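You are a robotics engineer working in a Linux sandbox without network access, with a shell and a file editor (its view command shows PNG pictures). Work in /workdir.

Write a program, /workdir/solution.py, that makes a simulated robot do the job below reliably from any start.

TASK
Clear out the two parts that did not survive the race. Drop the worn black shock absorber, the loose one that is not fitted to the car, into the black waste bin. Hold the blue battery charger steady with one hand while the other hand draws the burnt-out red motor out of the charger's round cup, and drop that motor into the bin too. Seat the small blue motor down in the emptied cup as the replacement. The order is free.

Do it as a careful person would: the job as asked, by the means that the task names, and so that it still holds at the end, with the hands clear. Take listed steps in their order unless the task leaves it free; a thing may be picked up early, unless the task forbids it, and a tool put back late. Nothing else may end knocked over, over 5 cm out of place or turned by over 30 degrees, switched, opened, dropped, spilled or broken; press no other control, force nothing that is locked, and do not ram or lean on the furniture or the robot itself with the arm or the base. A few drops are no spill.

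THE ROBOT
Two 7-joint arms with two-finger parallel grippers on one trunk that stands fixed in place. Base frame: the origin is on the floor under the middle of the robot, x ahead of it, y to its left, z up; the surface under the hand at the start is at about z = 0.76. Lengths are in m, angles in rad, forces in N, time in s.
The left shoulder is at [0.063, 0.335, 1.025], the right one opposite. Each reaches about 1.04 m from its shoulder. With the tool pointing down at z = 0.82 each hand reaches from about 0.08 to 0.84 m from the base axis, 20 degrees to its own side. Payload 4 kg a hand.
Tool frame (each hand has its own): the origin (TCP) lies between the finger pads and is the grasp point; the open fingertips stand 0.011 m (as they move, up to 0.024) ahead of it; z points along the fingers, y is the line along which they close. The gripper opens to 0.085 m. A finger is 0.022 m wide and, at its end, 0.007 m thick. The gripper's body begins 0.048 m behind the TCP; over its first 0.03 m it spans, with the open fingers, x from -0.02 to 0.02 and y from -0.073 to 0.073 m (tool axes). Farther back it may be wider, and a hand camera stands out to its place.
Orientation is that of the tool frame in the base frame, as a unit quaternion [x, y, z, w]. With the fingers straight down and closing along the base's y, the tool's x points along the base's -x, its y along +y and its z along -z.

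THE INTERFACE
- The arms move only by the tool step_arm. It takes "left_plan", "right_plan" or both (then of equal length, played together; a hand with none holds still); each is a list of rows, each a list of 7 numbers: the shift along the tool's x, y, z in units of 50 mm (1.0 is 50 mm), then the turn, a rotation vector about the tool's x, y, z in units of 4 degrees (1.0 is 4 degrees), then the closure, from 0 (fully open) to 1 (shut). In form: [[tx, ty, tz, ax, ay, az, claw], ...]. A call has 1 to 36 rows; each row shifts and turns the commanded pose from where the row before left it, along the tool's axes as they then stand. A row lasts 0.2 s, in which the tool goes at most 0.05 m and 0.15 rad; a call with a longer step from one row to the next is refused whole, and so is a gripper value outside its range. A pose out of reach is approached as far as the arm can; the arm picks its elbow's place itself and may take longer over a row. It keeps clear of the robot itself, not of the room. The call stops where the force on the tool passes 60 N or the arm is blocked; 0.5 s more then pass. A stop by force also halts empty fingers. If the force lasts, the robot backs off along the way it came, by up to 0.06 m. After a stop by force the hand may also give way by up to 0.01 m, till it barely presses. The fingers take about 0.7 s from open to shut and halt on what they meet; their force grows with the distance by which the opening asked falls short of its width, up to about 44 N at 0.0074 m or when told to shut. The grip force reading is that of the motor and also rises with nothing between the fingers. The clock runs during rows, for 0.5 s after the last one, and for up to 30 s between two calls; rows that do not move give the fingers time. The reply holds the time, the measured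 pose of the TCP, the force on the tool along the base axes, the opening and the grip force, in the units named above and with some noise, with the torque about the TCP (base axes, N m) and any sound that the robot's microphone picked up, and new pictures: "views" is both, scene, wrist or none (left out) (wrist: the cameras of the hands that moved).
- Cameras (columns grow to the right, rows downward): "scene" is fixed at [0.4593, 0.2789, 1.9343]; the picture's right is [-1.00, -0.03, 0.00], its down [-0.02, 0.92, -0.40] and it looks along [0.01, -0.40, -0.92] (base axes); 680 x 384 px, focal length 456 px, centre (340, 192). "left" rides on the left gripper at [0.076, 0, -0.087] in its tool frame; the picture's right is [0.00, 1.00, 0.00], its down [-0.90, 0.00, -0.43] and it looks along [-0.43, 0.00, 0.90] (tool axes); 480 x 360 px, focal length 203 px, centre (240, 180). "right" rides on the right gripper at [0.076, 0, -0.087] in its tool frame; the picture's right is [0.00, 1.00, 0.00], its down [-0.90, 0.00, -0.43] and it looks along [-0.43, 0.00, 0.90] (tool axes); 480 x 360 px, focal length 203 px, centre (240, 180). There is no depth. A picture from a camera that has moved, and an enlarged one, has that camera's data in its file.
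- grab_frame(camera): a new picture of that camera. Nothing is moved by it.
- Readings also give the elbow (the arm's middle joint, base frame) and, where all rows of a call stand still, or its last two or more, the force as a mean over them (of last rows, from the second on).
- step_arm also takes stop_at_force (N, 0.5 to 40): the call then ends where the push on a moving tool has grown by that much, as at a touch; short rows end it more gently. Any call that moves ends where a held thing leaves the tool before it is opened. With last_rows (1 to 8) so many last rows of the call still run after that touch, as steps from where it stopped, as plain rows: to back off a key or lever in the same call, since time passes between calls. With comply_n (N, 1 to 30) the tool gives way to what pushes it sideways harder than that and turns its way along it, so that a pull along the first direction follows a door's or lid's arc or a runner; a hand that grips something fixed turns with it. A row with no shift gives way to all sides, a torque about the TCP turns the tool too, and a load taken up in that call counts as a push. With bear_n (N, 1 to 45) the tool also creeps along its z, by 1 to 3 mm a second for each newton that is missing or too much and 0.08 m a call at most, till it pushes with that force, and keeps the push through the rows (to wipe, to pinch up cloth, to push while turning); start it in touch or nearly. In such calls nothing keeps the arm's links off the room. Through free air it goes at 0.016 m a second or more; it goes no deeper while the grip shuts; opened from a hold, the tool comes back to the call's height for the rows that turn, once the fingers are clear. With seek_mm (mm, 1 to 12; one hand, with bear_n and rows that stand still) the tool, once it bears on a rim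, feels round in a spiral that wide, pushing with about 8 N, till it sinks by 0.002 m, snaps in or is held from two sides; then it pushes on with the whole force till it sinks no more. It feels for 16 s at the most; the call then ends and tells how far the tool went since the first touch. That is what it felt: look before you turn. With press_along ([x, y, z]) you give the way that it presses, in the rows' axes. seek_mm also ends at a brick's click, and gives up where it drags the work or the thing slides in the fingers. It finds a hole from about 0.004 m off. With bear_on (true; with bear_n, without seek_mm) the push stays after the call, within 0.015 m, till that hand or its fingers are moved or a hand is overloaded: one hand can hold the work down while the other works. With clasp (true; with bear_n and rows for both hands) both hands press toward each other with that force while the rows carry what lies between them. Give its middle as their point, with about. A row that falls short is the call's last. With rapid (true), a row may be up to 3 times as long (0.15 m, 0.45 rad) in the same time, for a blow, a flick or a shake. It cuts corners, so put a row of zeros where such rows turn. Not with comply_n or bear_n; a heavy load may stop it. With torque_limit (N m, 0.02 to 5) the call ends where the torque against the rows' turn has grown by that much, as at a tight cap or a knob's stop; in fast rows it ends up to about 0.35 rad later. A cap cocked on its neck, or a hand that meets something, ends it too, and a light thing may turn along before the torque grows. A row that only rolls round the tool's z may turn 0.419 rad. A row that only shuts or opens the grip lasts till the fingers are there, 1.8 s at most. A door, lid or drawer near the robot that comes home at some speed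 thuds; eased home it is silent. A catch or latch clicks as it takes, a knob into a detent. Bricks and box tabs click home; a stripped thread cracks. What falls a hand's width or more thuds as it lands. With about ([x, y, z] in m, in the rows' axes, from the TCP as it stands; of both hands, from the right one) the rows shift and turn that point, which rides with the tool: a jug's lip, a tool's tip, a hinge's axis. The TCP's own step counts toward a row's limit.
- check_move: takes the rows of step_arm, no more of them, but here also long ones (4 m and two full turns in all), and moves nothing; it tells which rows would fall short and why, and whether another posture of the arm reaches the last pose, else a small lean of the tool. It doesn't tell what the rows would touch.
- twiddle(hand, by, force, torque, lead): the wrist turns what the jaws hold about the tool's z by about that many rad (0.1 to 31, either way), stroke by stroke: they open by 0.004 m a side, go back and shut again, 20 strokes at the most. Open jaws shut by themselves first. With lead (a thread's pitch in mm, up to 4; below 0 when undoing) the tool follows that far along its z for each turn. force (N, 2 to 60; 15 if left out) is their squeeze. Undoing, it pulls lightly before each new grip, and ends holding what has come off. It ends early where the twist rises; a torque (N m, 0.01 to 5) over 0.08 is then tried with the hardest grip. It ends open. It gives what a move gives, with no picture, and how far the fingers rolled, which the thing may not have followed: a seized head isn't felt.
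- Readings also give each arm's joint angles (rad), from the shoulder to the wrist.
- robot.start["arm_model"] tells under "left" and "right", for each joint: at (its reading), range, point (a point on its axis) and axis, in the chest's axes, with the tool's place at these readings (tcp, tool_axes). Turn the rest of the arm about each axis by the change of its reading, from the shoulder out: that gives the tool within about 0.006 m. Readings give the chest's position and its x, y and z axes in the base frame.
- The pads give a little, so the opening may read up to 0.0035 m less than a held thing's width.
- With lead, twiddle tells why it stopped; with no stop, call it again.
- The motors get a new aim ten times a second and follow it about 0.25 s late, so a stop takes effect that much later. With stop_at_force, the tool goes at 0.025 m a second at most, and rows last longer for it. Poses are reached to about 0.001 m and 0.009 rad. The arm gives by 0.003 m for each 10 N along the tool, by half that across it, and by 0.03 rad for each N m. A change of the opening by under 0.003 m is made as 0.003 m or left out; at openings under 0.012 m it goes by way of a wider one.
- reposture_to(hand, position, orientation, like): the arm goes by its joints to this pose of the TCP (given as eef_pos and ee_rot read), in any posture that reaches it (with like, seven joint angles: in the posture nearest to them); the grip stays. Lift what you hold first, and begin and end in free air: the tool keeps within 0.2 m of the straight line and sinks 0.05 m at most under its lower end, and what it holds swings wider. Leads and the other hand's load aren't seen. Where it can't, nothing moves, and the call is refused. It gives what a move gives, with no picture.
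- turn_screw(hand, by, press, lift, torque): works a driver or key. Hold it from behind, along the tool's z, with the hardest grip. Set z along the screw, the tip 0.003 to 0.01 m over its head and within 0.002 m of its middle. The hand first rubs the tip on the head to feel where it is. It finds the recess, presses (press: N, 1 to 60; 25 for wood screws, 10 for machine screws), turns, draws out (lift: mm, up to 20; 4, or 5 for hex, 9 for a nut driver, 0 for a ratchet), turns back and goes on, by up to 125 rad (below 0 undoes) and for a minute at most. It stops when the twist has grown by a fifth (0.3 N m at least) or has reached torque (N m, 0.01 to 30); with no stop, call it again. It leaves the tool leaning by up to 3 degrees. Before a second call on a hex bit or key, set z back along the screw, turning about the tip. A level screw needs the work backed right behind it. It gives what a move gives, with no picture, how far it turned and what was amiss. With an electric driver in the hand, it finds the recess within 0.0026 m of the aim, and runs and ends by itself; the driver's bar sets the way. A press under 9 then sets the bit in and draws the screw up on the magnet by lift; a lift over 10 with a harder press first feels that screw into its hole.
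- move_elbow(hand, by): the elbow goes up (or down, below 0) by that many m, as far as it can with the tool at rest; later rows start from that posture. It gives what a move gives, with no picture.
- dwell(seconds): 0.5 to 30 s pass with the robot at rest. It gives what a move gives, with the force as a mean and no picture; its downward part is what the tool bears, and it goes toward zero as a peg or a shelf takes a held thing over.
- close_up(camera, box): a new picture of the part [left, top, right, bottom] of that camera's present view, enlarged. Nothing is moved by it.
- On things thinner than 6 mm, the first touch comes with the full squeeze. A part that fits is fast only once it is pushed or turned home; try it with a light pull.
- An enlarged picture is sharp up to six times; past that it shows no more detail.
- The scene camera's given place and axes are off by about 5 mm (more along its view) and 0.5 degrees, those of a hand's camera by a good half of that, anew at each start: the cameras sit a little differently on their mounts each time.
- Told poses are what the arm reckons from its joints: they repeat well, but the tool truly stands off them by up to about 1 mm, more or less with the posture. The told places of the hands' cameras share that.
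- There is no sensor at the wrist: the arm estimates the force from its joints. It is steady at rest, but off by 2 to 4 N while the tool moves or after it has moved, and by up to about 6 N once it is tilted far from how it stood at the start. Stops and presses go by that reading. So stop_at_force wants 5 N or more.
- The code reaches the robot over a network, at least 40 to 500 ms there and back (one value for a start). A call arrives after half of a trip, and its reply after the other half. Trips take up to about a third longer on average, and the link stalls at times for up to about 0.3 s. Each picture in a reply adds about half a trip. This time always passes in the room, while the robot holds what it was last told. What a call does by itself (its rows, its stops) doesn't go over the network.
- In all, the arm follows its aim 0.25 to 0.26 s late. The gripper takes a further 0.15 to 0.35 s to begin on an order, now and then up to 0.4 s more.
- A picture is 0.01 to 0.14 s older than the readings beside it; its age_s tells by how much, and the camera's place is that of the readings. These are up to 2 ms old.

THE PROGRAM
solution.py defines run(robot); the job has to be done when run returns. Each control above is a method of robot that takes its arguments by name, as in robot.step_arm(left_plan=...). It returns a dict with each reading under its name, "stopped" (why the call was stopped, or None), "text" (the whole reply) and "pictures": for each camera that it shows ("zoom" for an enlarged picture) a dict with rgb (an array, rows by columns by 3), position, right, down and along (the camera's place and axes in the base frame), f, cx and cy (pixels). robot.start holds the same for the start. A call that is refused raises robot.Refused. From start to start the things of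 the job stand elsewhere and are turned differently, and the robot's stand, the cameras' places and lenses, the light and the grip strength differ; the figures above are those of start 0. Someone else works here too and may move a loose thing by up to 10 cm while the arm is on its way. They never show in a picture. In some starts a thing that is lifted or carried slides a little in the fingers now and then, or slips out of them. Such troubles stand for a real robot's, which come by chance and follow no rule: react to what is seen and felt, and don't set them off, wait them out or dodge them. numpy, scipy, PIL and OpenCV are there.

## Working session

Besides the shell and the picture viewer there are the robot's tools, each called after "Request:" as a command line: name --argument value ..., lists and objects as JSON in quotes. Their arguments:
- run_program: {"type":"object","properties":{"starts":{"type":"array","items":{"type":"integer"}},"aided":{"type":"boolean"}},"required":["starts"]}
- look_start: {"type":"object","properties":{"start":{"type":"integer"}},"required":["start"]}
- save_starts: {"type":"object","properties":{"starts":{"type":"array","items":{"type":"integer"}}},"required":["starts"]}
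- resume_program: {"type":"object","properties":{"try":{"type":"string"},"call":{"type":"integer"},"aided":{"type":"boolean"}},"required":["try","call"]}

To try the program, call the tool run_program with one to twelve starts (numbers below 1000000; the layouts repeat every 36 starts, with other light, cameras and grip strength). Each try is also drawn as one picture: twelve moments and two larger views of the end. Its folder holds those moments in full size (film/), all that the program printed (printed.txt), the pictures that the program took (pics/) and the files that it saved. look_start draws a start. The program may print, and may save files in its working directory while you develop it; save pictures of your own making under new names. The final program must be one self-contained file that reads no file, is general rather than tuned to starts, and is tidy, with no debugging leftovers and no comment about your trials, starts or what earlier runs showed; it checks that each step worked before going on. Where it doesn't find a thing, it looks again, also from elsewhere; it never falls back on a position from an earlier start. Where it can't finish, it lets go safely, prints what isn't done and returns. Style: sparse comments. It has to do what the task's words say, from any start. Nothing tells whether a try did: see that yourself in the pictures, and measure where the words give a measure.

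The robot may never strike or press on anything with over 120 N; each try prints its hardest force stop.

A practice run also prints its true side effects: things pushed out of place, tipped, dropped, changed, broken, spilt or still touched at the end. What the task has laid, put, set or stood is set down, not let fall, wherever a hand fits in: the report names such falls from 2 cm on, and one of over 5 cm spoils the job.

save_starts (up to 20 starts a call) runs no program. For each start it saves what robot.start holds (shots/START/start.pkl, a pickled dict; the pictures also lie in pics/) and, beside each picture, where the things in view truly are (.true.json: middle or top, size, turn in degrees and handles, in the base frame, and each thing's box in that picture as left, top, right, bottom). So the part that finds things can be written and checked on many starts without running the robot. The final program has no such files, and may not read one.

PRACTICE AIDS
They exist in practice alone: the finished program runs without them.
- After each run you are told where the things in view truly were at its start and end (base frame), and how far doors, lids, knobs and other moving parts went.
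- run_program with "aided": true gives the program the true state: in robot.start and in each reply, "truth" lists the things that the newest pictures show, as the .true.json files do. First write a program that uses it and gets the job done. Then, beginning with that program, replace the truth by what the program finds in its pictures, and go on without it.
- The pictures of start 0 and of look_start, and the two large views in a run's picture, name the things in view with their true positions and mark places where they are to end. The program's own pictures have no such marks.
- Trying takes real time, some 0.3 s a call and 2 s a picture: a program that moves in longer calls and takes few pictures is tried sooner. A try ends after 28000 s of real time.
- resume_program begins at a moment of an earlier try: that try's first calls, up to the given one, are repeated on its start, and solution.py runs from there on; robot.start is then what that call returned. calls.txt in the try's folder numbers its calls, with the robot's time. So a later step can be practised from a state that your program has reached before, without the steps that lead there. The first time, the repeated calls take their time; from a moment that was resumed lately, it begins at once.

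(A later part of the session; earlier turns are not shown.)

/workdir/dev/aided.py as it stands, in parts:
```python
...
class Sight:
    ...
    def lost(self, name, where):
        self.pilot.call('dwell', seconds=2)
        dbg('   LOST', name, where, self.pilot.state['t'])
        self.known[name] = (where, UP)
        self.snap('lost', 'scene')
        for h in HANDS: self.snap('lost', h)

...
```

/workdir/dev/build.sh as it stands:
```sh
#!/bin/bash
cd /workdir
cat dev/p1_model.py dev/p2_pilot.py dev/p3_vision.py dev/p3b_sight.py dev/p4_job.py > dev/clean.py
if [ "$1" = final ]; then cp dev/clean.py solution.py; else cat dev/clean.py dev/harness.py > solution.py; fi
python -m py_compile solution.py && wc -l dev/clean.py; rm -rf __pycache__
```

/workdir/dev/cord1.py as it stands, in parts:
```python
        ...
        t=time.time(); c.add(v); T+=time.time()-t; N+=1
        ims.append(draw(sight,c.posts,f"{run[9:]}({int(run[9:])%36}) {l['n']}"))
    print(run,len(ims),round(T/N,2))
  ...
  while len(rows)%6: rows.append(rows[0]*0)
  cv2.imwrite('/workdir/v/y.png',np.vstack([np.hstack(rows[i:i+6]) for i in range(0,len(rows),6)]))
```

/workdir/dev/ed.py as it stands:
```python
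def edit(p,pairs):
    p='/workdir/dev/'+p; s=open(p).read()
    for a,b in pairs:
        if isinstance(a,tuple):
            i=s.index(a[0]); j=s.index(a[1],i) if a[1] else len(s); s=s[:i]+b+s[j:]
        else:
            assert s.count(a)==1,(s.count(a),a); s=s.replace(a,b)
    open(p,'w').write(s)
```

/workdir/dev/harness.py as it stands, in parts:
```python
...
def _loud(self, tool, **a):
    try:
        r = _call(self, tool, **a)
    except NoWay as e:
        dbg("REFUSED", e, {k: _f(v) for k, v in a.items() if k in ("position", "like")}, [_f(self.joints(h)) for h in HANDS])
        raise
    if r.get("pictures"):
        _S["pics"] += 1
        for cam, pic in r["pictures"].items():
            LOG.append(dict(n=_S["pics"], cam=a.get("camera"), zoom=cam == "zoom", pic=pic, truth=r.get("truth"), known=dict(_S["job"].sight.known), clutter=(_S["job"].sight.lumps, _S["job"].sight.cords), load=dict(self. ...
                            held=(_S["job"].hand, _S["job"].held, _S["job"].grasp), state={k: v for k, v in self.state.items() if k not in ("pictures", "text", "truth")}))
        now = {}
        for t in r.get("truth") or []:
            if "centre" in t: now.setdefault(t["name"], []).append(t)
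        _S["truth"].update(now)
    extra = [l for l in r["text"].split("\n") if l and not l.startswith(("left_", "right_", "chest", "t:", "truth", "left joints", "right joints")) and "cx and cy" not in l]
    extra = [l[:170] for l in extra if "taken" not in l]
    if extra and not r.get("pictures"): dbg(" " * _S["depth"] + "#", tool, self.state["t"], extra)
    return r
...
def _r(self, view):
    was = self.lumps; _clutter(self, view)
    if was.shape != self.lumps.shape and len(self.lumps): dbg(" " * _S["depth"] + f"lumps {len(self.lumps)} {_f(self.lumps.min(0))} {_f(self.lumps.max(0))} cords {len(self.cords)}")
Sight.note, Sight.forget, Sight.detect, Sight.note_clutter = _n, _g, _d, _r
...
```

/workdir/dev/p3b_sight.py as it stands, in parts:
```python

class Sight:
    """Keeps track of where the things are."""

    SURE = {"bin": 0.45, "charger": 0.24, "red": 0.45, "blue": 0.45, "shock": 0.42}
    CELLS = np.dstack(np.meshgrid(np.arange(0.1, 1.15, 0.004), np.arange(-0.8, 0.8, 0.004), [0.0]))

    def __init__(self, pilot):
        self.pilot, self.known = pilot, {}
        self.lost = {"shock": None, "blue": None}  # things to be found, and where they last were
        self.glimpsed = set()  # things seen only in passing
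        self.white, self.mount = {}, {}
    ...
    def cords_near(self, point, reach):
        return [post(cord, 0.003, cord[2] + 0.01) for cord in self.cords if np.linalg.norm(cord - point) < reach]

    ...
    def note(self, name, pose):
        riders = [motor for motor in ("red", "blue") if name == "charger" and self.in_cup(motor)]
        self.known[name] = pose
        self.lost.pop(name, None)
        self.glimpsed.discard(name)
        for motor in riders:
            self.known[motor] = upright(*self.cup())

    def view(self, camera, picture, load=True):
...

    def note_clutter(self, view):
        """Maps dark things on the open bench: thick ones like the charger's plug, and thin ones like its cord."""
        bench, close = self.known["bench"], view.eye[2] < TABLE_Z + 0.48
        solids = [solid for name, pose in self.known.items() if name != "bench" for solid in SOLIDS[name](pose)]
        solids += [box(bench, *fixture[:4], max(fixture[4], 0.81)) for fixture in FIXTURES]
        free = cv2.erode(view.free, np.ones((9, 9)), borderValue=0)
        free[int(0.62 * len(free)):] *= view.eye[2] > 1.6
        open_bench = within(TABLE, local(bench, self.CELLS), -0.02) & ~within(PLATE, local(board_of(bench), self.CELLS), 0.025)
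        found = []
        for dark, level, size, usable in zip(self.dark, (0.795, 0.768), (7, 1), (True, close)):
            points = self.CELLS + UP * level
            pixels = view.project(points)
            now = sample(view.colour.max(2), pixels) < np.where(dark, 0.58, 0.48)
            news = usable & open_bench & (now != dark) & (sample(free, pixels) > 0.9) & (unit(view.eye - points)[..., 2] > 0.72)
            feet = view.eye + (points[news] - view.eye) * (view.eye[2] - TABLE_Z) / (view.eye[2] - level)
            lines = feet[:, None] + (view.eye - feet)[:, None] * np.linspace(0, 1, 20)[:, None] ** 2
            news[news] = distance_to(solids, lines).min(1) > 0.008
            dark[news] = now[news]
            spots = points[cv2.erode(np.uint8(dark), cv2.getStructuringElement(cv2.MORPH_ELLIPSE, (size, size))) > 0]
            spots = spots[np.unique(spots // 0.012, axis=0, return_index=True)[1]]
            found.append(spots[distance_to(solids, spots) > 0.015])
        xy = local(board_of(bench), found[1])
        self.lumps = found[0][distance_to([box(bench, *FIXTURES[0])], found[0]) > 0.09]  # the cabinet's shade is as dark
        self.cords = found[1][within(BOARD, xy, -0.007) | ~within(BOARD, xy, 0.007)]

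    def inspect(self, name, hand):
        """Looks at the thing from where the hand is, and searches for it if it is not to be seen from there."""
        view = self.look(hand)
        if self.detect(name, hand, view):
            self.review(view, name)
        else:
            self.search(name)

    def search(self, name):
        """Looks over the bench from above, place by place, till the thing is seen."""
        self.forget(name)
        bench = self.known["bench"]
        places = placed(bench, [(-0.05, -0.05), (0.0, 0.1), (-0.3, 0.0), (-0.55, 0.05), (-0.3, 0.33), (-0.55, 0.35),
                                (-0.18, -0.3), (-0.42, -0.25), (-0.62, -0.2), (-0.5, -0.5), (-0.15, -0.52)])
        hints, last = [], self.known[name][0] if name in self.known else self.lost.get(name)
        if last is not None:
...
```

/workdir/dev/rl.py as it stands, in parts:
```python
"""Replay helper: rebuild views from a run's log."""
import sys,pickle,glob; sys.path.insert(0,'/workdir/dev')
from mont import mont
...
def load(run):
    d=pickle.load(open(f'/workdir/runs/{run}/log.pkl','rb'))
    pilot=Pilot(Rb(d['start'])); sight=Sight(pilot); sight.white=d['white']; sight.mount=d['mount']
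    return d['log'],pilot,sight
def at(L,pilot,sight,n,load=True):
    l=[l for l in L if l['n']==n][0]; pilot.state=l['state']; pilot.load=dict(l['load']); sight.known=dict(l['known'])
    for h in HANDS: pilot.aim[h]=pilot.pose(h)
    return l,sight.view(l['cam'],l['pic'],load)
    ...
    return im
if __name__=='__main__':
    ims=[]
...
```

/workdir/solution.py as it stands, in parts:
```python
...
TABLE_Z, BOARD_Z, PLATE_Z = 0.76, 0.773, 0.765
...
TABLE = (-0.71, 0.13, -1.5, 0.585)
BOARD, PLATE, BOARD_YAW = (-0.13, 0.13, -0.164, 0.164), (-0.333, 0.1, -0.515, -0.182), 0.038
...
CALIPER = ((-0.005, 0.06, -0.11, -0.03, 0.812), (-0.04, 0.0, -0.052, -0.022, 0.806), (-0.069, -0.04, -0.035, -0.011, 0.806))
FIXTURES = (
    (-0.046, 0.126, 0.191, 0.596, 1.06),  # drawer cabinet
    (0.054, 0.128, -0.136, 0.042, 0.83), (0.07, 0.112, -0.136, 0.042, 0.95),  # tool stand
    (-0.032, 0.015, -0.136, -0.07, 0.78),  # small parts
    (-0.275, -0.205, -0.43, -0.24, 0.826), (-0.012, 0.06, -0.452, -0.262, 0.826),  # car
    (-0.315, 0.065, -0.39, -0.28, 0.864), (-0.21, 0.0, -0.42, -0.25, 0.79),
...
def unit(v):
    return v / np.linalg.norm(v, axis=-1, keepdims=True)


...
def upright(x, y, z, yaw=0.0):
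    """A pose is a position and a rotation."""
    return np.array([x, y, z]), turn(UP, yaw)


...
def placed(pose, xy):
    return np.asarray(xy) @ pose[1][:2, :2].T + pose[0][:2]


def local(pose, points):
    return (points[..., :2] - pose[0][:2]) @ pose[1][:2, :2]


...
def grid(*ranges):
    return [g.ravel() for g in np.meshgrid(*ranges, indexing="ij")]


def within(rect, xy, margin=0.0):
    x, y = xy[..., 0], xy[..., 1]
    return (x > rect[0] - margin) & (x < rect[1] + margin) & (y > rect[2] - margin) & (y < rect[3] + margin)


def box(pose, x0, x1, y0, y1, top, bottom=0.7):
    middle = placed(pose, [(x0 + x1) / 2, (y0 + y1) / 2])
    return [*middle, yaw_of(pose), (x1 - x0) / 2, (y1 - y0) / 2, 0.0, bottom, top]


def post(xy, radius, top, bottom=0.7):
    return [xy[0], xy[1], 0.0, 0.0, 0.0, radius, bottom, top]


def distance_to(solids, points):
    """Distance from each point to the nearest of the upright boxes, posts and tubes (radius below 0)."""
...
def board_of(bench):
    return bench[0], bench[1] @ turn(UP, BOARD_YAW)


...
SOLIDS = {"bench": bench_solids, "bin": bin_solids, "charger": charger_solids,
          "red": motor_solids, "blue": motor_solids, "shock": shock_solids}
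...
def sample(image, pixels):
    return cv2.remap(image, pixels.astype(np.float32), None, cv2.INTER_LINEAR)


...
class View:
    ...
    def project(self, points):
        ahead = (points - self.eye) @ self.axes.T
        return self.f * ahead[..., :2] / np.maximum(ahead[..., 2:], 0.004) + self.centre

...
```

View /workdir/v/x.png

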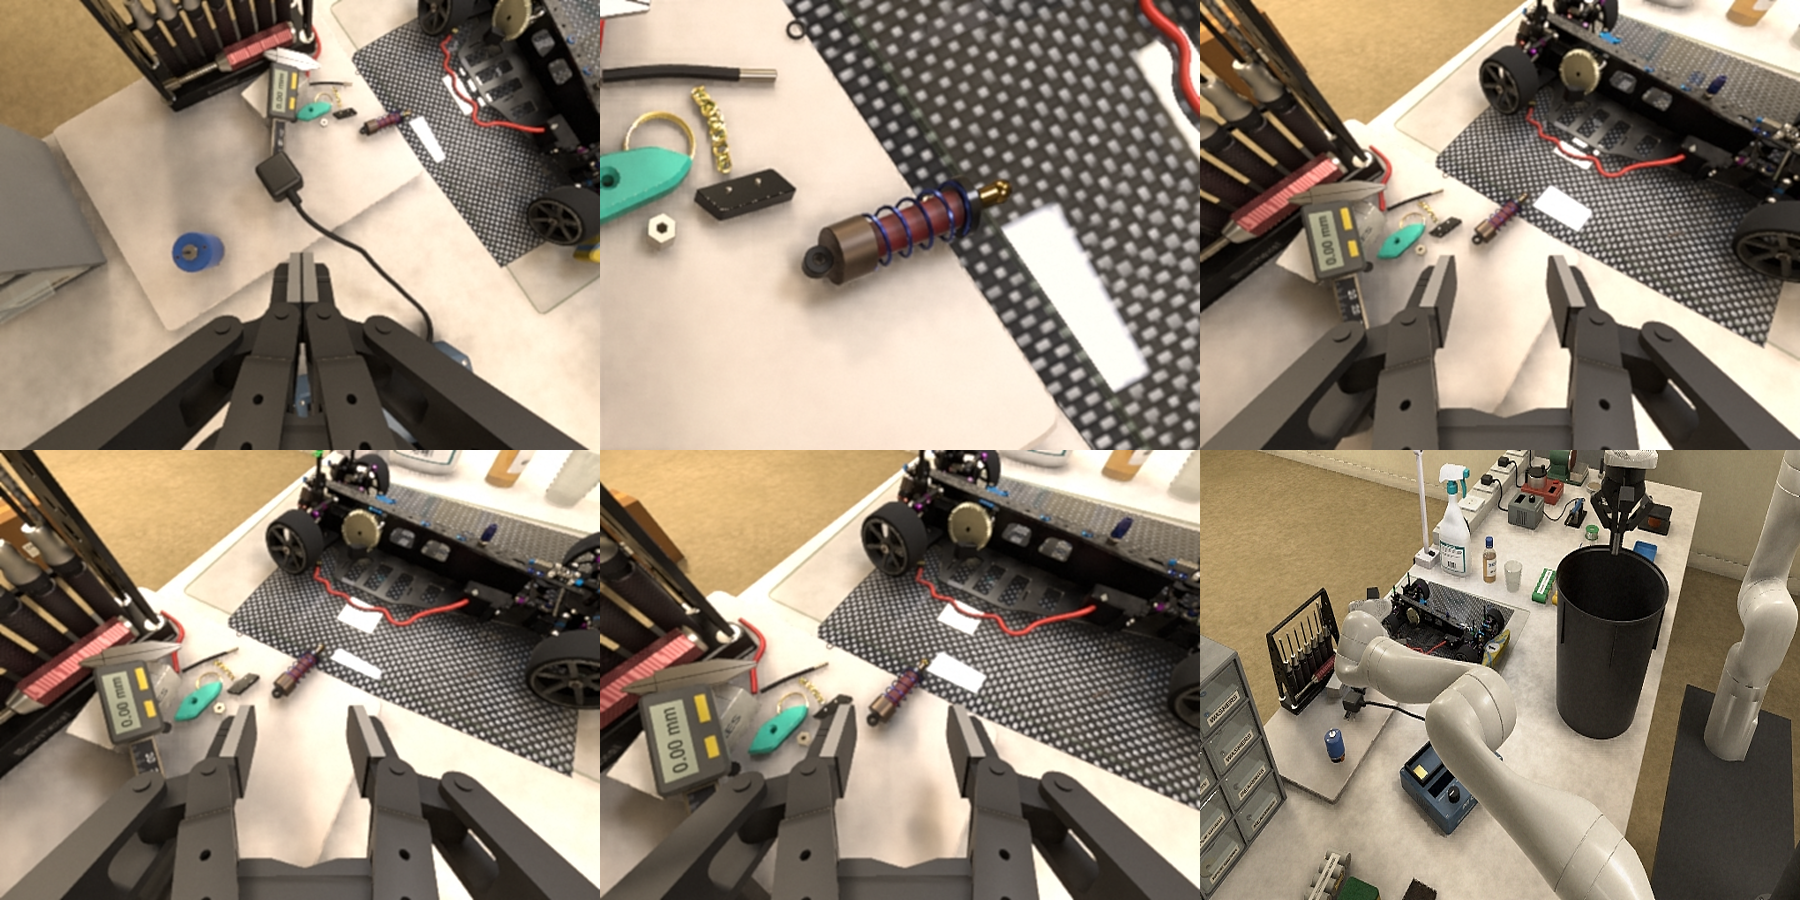

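```bash
cd /workdir; grep -n "cords\|self.dark\|CELLS\|lumps" dev/p*.py; sed -n 1,75p dev/p3_vision.py; ls -d runs/*/log.pkl | wc -l; ls runs/*/log.pkl | sed 's/runs.//; s/.log.pkl//' | tr '\n' ' '; python - <<'E'
import json
for n in ('084','090'):
    print(json.load(open(f'/workdir/runs/054_start782312/pics/{n}_right.json')))
E
```

```text
dev/p3b_sight.py:7:    CELLS = np.dstack(np.meshgrid(np.arange(0.1, 1.15, 0.004), np.arange(-0.8, 0.8, 0.004), [0.0]))
dev/p3b_sight.py:14:        self.dark = np.zeros((2, *self.CELLS.shape[:2]), bool)
dev/p3b_sight.py:15:        self.lumps, self.cords = np.empty((2, 0, 3))
dev/p3b_sight.py:19:        return solids + [post(lump, 0.02, 0.825) for lump in self.lumps]
dev/p3b_sight.py:21:    def cords_near(self, point, reach):
dev/p3b_sight.py:22:        return [post(cord, 0.003, cord[2] + 0.01) for cord in self.cords if np.linalg.norm(cord - point) < reach]
dev/p3b_sight.py:217:        open_bench = within(TABLE, local(bench, self.CELLS), -0.02) & ~within(PLATE, local(board_of(bench), self.CELLS), 0.025)
dev/p3b_sight.py:219:        for dark, level, size, usable in zip(self.dark, (0.795, 0.768), (7, 1), (True, close)):
dev/p3b_sight.py:220:            points = self.CELLS + UP * level
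dev/p3b_sight.py:232:        self.lumps = found[0][distance_to([box(bench, *FIXTURES[0])], found[0]) > 0.09]  # the cabinet's shade is as dark
dev/p3b_sight.py:233:        self.cords = found[1][within(BOARD, xy, -0.007) | ~within(BOARD, xy, 0.007)]
dev/p4_job.py:229:        crowded = crowded + 3 * ramp(distance_to([post(lump, 0.0, 0.8) for lump in sight.lumps], spots), 0.12, 0.05)
dev/p4_job.py:309:        room = distance_to([solid for solid in sight.solids() if solid[7] > 0.775] + sight.cords_near(spots[0], 2), spots)
dev/p4_job.py:407:        cords = sight.cords_near(pose[0], 0.08)
dev/p4_job.py:408:        for solids in [sight.solids() + cords] + [sight.solids()] * bool(cords):
dev/p4_job.py:434:        if any(sight.cords_near(sight.known["shock"][0] + push * share, 0.03) for share in np.linspace(0.3, 1.1, 15)):


def drum(kind, radius, z0, z1, centre=(0.0, 0.0), top_radius=None):
    ring = heading(np.arange(32) * np.pi / 16)
    return kind, np.vstack([ring * radius + [*centre, z0], ring * (top_radius or radius) + [*centre, z1]])


def slab(kind, x0, x1, y0, y1, z0, z1=None):
    return kind, np.array(list(itertools.product((x0, x1), (y0, y1), (z0, z0 if z1 is None else z1))))


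def joined(*parts):
    return parts[0][0], np.vstack([corners for _, corners in parts])


def motor_looks(colour):
    return [joined(drum(colour, 0.018, 0.013, 0.048), drum(colour, 0.015, 0.013, 0.0508)), drum("bell", 0.017, 0, 0.01),
            drum("any", 0.0178, 0.01, 0.013), drum("any", 0.0065, 0.0508, 0.0535), drum("any", 0.0016, 0.0535, 0.066)]


# How the things look: convex parts in the thing's frame, each with its kind of colour, the main one first.
LOOKS = {
    "bench": [slab("rough", -0.85, 0.27, -1.2, 0.72, -0.001), slab("plain", *TABLE, 0.0),
              slab("rough", -0.265, 0.037, -0.517, -0.183, 0.005), slab("dark", -0.68, -0.465, -0.718, -0.548, 0.02),
              slab("deck", -0.357, -0.122, 0.415, 0.582, 0.003), slab("green", -0.333, -0.267, 0.258, 0.355, 0.03),
              slab("dark", -0.418, -0.368, 0.203, 0.26, 0.01), slab("brass", -0.41, -0.365, -0.72, -0.585, 0.02),
              slab("green", -0.338, -0.293, -0.71, -0.575, 0.02), slab("any", -0.046, 0.126, 0.191, 0.596, 0.0, 0.3),
              slab("any", 0.054, 0.128, -0.136, 0.042, 0.0, 0.15), slab("any", -0.71, 0.13, -1.5, -0.75, 0.001)],
    "bin": [drum("dark", BIN_FOOT_RADIUS, 0.0, BIN_TOP - TABLE_Z, top_radius=BIN_RADIUS)],
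    "charger": [joined(slab("deck", -0.085, 0.085, -0.072, 0.072, -0.04, 0.0),
                       slab("deck", -0.082, 0.082, -0.075, 0.075, -0.04, 0.0)),
                slab("brass", -0.069, -0.047, 0.024, 0.052, 0.0), slab("brass", 0.047, 0.069, 0.024, 0.052, 0.0),
                slab("dark", -0.0727, 0.0077, -0.0262, -0.0024, 0.0), *(slab("dark", *wall, 0.0, 0.0115) for wall in TRAY_WALLS),
                drum("dark", 0.0118, 0.0, 0.0155, DIAL), drum("cup", 0.0236, 0.0, 0.018, CUP)],
    "red": motor_looks("red"),
    "blue": motor_looks("blue"),
    "shock": [drum("plum", 0.006, -0.01, 0.016), drum("dim", 0.0078, -0.0225, -0.01), drum("dim", 0.0035, -0.03, -0.0225),
              drum("dim", 0.007, 0.016, 0.019), drum("gold", 0.0028, 0.021, 0.03)],
}
# The mix of red, green and blue in which each kind stands out.
CONTRAST = {"deck": (-1, 0, 1), "dark": (-0.3, -0.3, -0.3), "cup": (-0.3, -0.3, -0.3), "bell": (-0.3, -0.3, -0.3),
            "brass": (1, 0.5, -0.5),
            "red": (1, -1, 0), "blue": (-0.3, -1, 1.1), "dim": (-0.3, -0.3, -0.3), "plum": (0.2, -1, 0.2),
            "gold": (0.5, 0.5, -1)}


def middle_of(name):
    return LOOKS[name][0][1].mean(0)


def sort_colours(colour):
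    """How much each pixel of a white-balanced picture is of each kind of colour."""
    red, green, blue = cv2.split(np.log(colour + 0.06))
    warm, cool, light = red - green, blue - green, colour.max(2)
    lit = ramp(light, 0.08, 0.16)
    kinds = {
        "dark": ramp(light, 0.38, 0.26),
        "dim": ramp(light, 0.7, 0.55),
        "plain": ramp(np.hypot(warm, cool), 0.16, 0.1) * ramp(light, 0.58, 0.72),
        "deck": ramp(cool - warm, 0.12, 0.24) * ramp(cool, 0.02, 0.08) * ramp(cool, 0.36, 0.28) * lit,
        "blue": ramp(cool, 0.26, 0.34) * ramp(warm, -0.05, -0.15) * lit,
        "red": ramp(warm, 0.35, 0.55) * ramp(cool, -0.4, -0.28) * lit,
        "green": ramp(warm, -0.15, -0.3) * ramp(cool, -0.05, -0.15) * lit,
        "gold": ramp(cool, -0.15, -0.3) * ramp(warm, -0.15, -0.05) * lit,
        "plum": ramp(warm + cool, 0.12, 0.25) * ramp(abs(warm - 0.25), 0.5, 0.38) * ramp(cool, -0.08, -0.02) * lit,
    }
    kinds["brass"] = np.maximum(kinds["gold"] * ramp(cool, -0.28, -0.38), ramp(light, 1.15, 1.3))
    kinds["cup"] = np.max([kinds[k] for k in ("dark", "red", "blue", "brass")], axis=0)
    kinds["bell"] = np.maximum(kinds["dark"], kinds["gold"]) * (1 - kinds["red"]) * (1 - kinds["blue"])
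    kinds["rough"] = 1 - kinds["plain"]
    return kinds


def lattice(step, count):
    steps = np.arange(-count, count + 1) * step
117
008_start0 008_start1 008_start5 008_start8 009_start10 009_start11 009_start2 009_start3 009_start4 009_start6 009_start7 009_start9 010_start0 011_start11 011_start12 011_start13 011_start14 011_start3 011_start4 013_start11 013_start13 013_start15 013_start3 013_start4 016_start15 016_start27 016_start29 016_start34 016_start6 016_start8 017_start16 017_start17 017_start18 017_start19 017_start20 017_start21 017_start22 017_start23 018_start24 018_start25 018_start26 018_start28 018_start30 018_start31 018_start32 018_start33 018_start35 018_start53 020_start1 020_start10 020_start2 020_start23 020_start28 020_start31 020_start33 020_start5 020_start7 020_start9 021_start15 021_start5 021_start9 022_start31 023_start31 024_start15 026_start31 027_start15 028_start1 028_start2 028_start7 029_start111 029_start112 029_start114 029_start116 029_start119 029_start120 029_start121 029_start122 029_start123 029_start124 029_start125 029_start126 030_start127 030_start128 030_start129 030_start130 030_start131 030_start132 030_start133 030_start134 030_start135 030_start136 030_start137 030_start138 033_start139 033_start140 033_start141 033_start142 033_start143 033_start144 033_start145 033_start146 033_start149 033_start151 033_start171 033_start173 034_start148 034_start150 034_start152 034_start153 034_start154 034_start155 034_start157 034_start159 034_start161 034_start167 034_start179 034_start207 {'position': [0.4104, -0.1546, 1.1868], 'right': [0.5042, -0.8635, -0.0035], 'down': [-0.7782, -0.4561, 0.4317], 'along': [-0.3745, -0.215, -0.902], 'f': 202.8, 'cx': 240.0, 'cy': 180.0, 'age_s': 0.079}
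{'position': [0.4102, -0.1547, 1.1869], 'right': [0.5041, -0.8636, -0.0031], 'down': [-0.7788, -0.4561, 0.4307], 'along': [-0.3734, -0.2147, -0.9025], 'f': 202.8, 'cx': 240.0, 'cy': 180.0, 'age_s': 0.07}
```

```bash
cd /workdir/dev; mkdir -p old/v052; cp p*.py old/v052/; cat > /tmp/e1.py <<'E'
from ed import edit
s=open('p3b_sight.py').read()
a=s.index('    def note_clutter(self, view):'); b=s.index('    def inspect(self')
new='''    def note_clutter(self, view):
        """Maps dark things on the open bench: thick ones like the charger's plug, and thin ones like its cord."""
        bench, light = self.known["bench"], view.colour.max(2)
        solids = [solid for name, pose in self.known.items() if name != "bench" for solid in SOLIDS[name](pose)]
        solids += [box(bench, *fixture[:4], max(fixture[4], 0.81)) for fixture in FIXTURES]
        free = cv2.erode(view.free, np.ones((9, 9)), borderValue=0)
        free[int(0.62 * len(free)):] *= view.eye[2] > 1.6
        pixels = view.project(self.CELLS)
        now = sample(light, pixels) < np.where(self.dark, 0.58, 0.48)
        news = (now != self.dark) & (sample(free, pixels) > 0.9) & (unit(view.eye - self.CELLS)[..., 2] > 0.72)
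        news[news] = self.over_open_bench(view, self.CELLS[news], solids)
        self.dark[news] = now[news]
        spots = thinned(self.CELLS[cv2.erode(np.uint8(self.dark), disc(7)) > 0])
        shade = distance_to([box(bench, *FIXTURES[0])], spots) < 0.09  # the cabinet's shade is as dark
        self.lumps = spots[(distance_to(solids, spots) > 0.015) & ~shade]
        if view.eye[2] < TABLE_Z + 0.48:
            self.note_cord(view, light, free, solids + [box(bench, *part) for part in CALIPER])

    def note_cord(self, view, light, free, solids):
        """The cord may arch high over the bench: it is wherever one view shows a thin dark line and none shows air."""
        size = 2 * int(view.f * 0.005 / max(view.eye[2] - 0.8, 0.1)) + 1
        contrast = light / cv2.morphologyEx(light, cv2.MORPH_CLOSE, disc(2 * size + 3)).clip(0.3)
        pixels = view.project(self.SPACE)
        light, contrast = (sample(cv2.erode(picture, disc(size)), pixels) for picture in (light, contrast))
        shown = sample(free, pixels) > 0.9
        self.air |= shown & (light > 0.55) & (contrast > 0.72)
        news = shown & (light < 0.48) & (contrast < 0.6) & ~self.air & ~self.line & (unit(view.eye - self.SPACE)[..., 2] > 0.6)
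        self.line[news] = self.over_open_bench(view, self.SPACE[news], solids, 0.014)
        spots = self.SPACE[self.line & ~self.air]
        spots = thinned(spots[distance_to(solids, spots) > 0.012])
        self.cord = [post(spot, 0.004, spot[2] + 0.006) for spot in spots]

    def over_open_bench(self, view, points, solids, seam=0.0):
        """Whether the points are seen against bare bench, that far from the pit board's dark edge."""
        bench = self.known["bench"]
        feet = view.eye + (points - view.eye) * (view.eye[2] - 0.766) / (view.eye[2] - points[:, 2:])
        lines = feet[:, None] + (view.eye - feet)[:, None] * np.linspace(0, 1, 20)[:, None] ** 2
        xy = local(board_of(bench), feet)
        return (within(TABLE, local(bench, feet), -0.02) & ~within(PLATE, xy, 0.025)
                & (within(BOARD, xy, -seam) | ~within(BOARD, xy, seam)) & (distance_to(solids, lines).min(1) > 0.008))

'''
open('p3b_sight.py','w').write(s[:a]+new+s[b:])
edit('p3b_sight.py',[
('''

class Sight:''','''

def disc(size):
    return cv2.getStructuringElement(cv2.MORPH_ELLIPSE, (size, size))


def thinned(spots):
    """The highest of the spots in each square of a coarse grid."""
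    spots = spots[np.argsort(-spots[:, 2], kind="stable")]
    return spots[np.unique(spots[:, :2] // 0.012, axis=0, return_index=True)[1]]


class Sight:'''),
('''np.arange(-0.8, 0.8, 0.004), [0.0]))
''','''np.arange(-0.8, 0.8, 0.004), [0.795]))
    SPACE = np.stack(grid(np.arange(0.1, 1.15, 0.005), np.arange(-0.8, 0.8, 0.005), 0.768 + 0.008 * np.arange(13)),
                     -1, dtype=np.float32).reshape(320, -1, 3)
'''),
('''        self.dark = np.zeros((2, *self.CELLS.shape[:2]), bool)
        self.lumps, self.cords = np.empty((2, 0, 3))
''','''        self.dark, self.lumps = np.zeros(self.CELLS.shape[:2], bool), np.empty((0, 3))
        self.line, self.air = np.zeros((2, *self.SPACE.shape[:2]), bool)
        self.cord = []
'''),
('''    def cords_near(self, point, reach):
        return [post(cord, 0.003, cord[2] + 0.01) for cord in self.cords if np.linalg.norm(cord - point) < reach]

''',''),
('''        self.known[name] = pose
        self.lost.pop(name, None)
''','''        if name == "charger" and name in self.known and np.linalg.norm(pose[0] - self.known[name][0]) > 0.025:
            self.line[:] = self.air[:] = False
        self.known[name] = pose
        self.lost.pop(name, None)
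'''),
])
E
PYTHONPATH=. python /tmp/e1.py; sed -i 's/_S\["job"\].sight.cords/list(_S["job"].sight.cord)/; s/len(self.cords)/len(self.cord)/' harness.py; ./build.sh; cat > cord2.py <<'E'
import sys,time; sys.path.insert(0,'/workdir/dev')
from rl import *
def draw(sight,tag):
    b=sight.known['bench']; im=np.full((330,300,3),255,np.uint8)
    def P(xy): q=local(b,np.atleast_2d(xy)); return np.int32(np.c_[(0.25-q[:,1])*600,(0.1-q[:,0])*600])
    for n,pose in sight.known.items():
        for cx,cy,yaw,hx,hy,r,lo,hi in SOLIDS[n](pose):
            if hi<0.77 or lo>0.9: continue
            if hx: cv2.polylines(im,[P(placed(upright(cx,cy,0,yaw),[(-hx,-hy),(hx,-hy),(hx,hy),(-hx,hy)]))],True,(150,150,150))
            else: cv2.circle(im,tuple(P([cx,cy])[0].tolist()),int(abs(r)*600),(150,150,150))
    for p in sight.lumps: cv2.circle(im,tuple(P(p[:2])[0].tolist()),12,(200,0,200),1)
    for p in sight.cord:
        c=cv2.applyColorMap(np.uint8([[np.clip((p[7]-0.76)/0.11,0,1)*255]]),cv2.COLORMAP_JET)[0,0].tolist()
        cv2.circle(im,tuple(P(p[:2])[0].tolist()),3,c,-1)
    cv2.putText(im,f'{tag} n{len(sight.cord)}',(3,14),0,0.5,(0,0,0),1); return im
def replay(run):
    """Yields after each view that the program would map clutter from."""
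    L,pilot,sight=load(run); first=[l for l in L if 'bench' in l['known']][0]
    for i,l in enumerate(L[:-1]):
        if l['zoom']: continue
        if 'bench' not in l['known']:
            _,v=at(L,pilot,sight,l['n']); sight.known={k:p for k,p in first['known'].items() if k in('bench','bin','charger')}; sight.note_clutter(v); continue
        if l['cam']=='scene' or not L[i+1]['zoom'] or l['held'][1]: continue
        _,v=at(L,pilot,sight,l['n'])
        nxt=[m for m in L[i+1:] if not m['zoom']]
        if nxt:
            if 'charger' in nxt[0]['known'] and 'charger' in sight.known: sight.note('charger',nxt[0]['known']['charger'])
            sight.known=dict(nxt[0]['known'])
        t=time.time(); sight.note_clutter(v)
        yield l,pilot,sight,time.time()-t
if __name__=='__main__':
  rows=[]
  for run in sys.argv[1:]:
    ims=[];k=None
    for l,pilot,sight,dt in replay(run):
        ims.append(draw(sight,f"{run[9:]}({int(run[9:])%36}) {l['n']}"))
        if k is None and 'shock' in sight.known and 'red' not in sight.known: k=len(ims)-1
    print(run,len(ims),round(dt,2))
    rows+=[ims[k or 0],ims[-1]]
  while len(rows)%6: rows.append(rows[0]*0)
  cv2.imwrite('/workdir/v/y.png',np.vstack([np.hstack(rows[i:i+6]) for i in range(0,len(rows),6)]))
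E
python cord2.py 029_start111 029_start120 029_start124 030_start129 030_start131 030_start133 030_start135 033_start139 034_start154 034_start157 034_start167 034_start179; cp final_052.py ../solution.py
```

```text
1891 dev/clean.py
029_start111 10 0.12
029_start120 6 0.12
029_start124 7 0.14
030_start129 8 0.17
030_start131 7 0.11
030_start133 7 0.11
030_start135 10 0.11
033_start139 7 0.12
034_start154 12 0.11
034_start157 7 0.13
034_start167 7 0.12
034_start179 7 0.11
```

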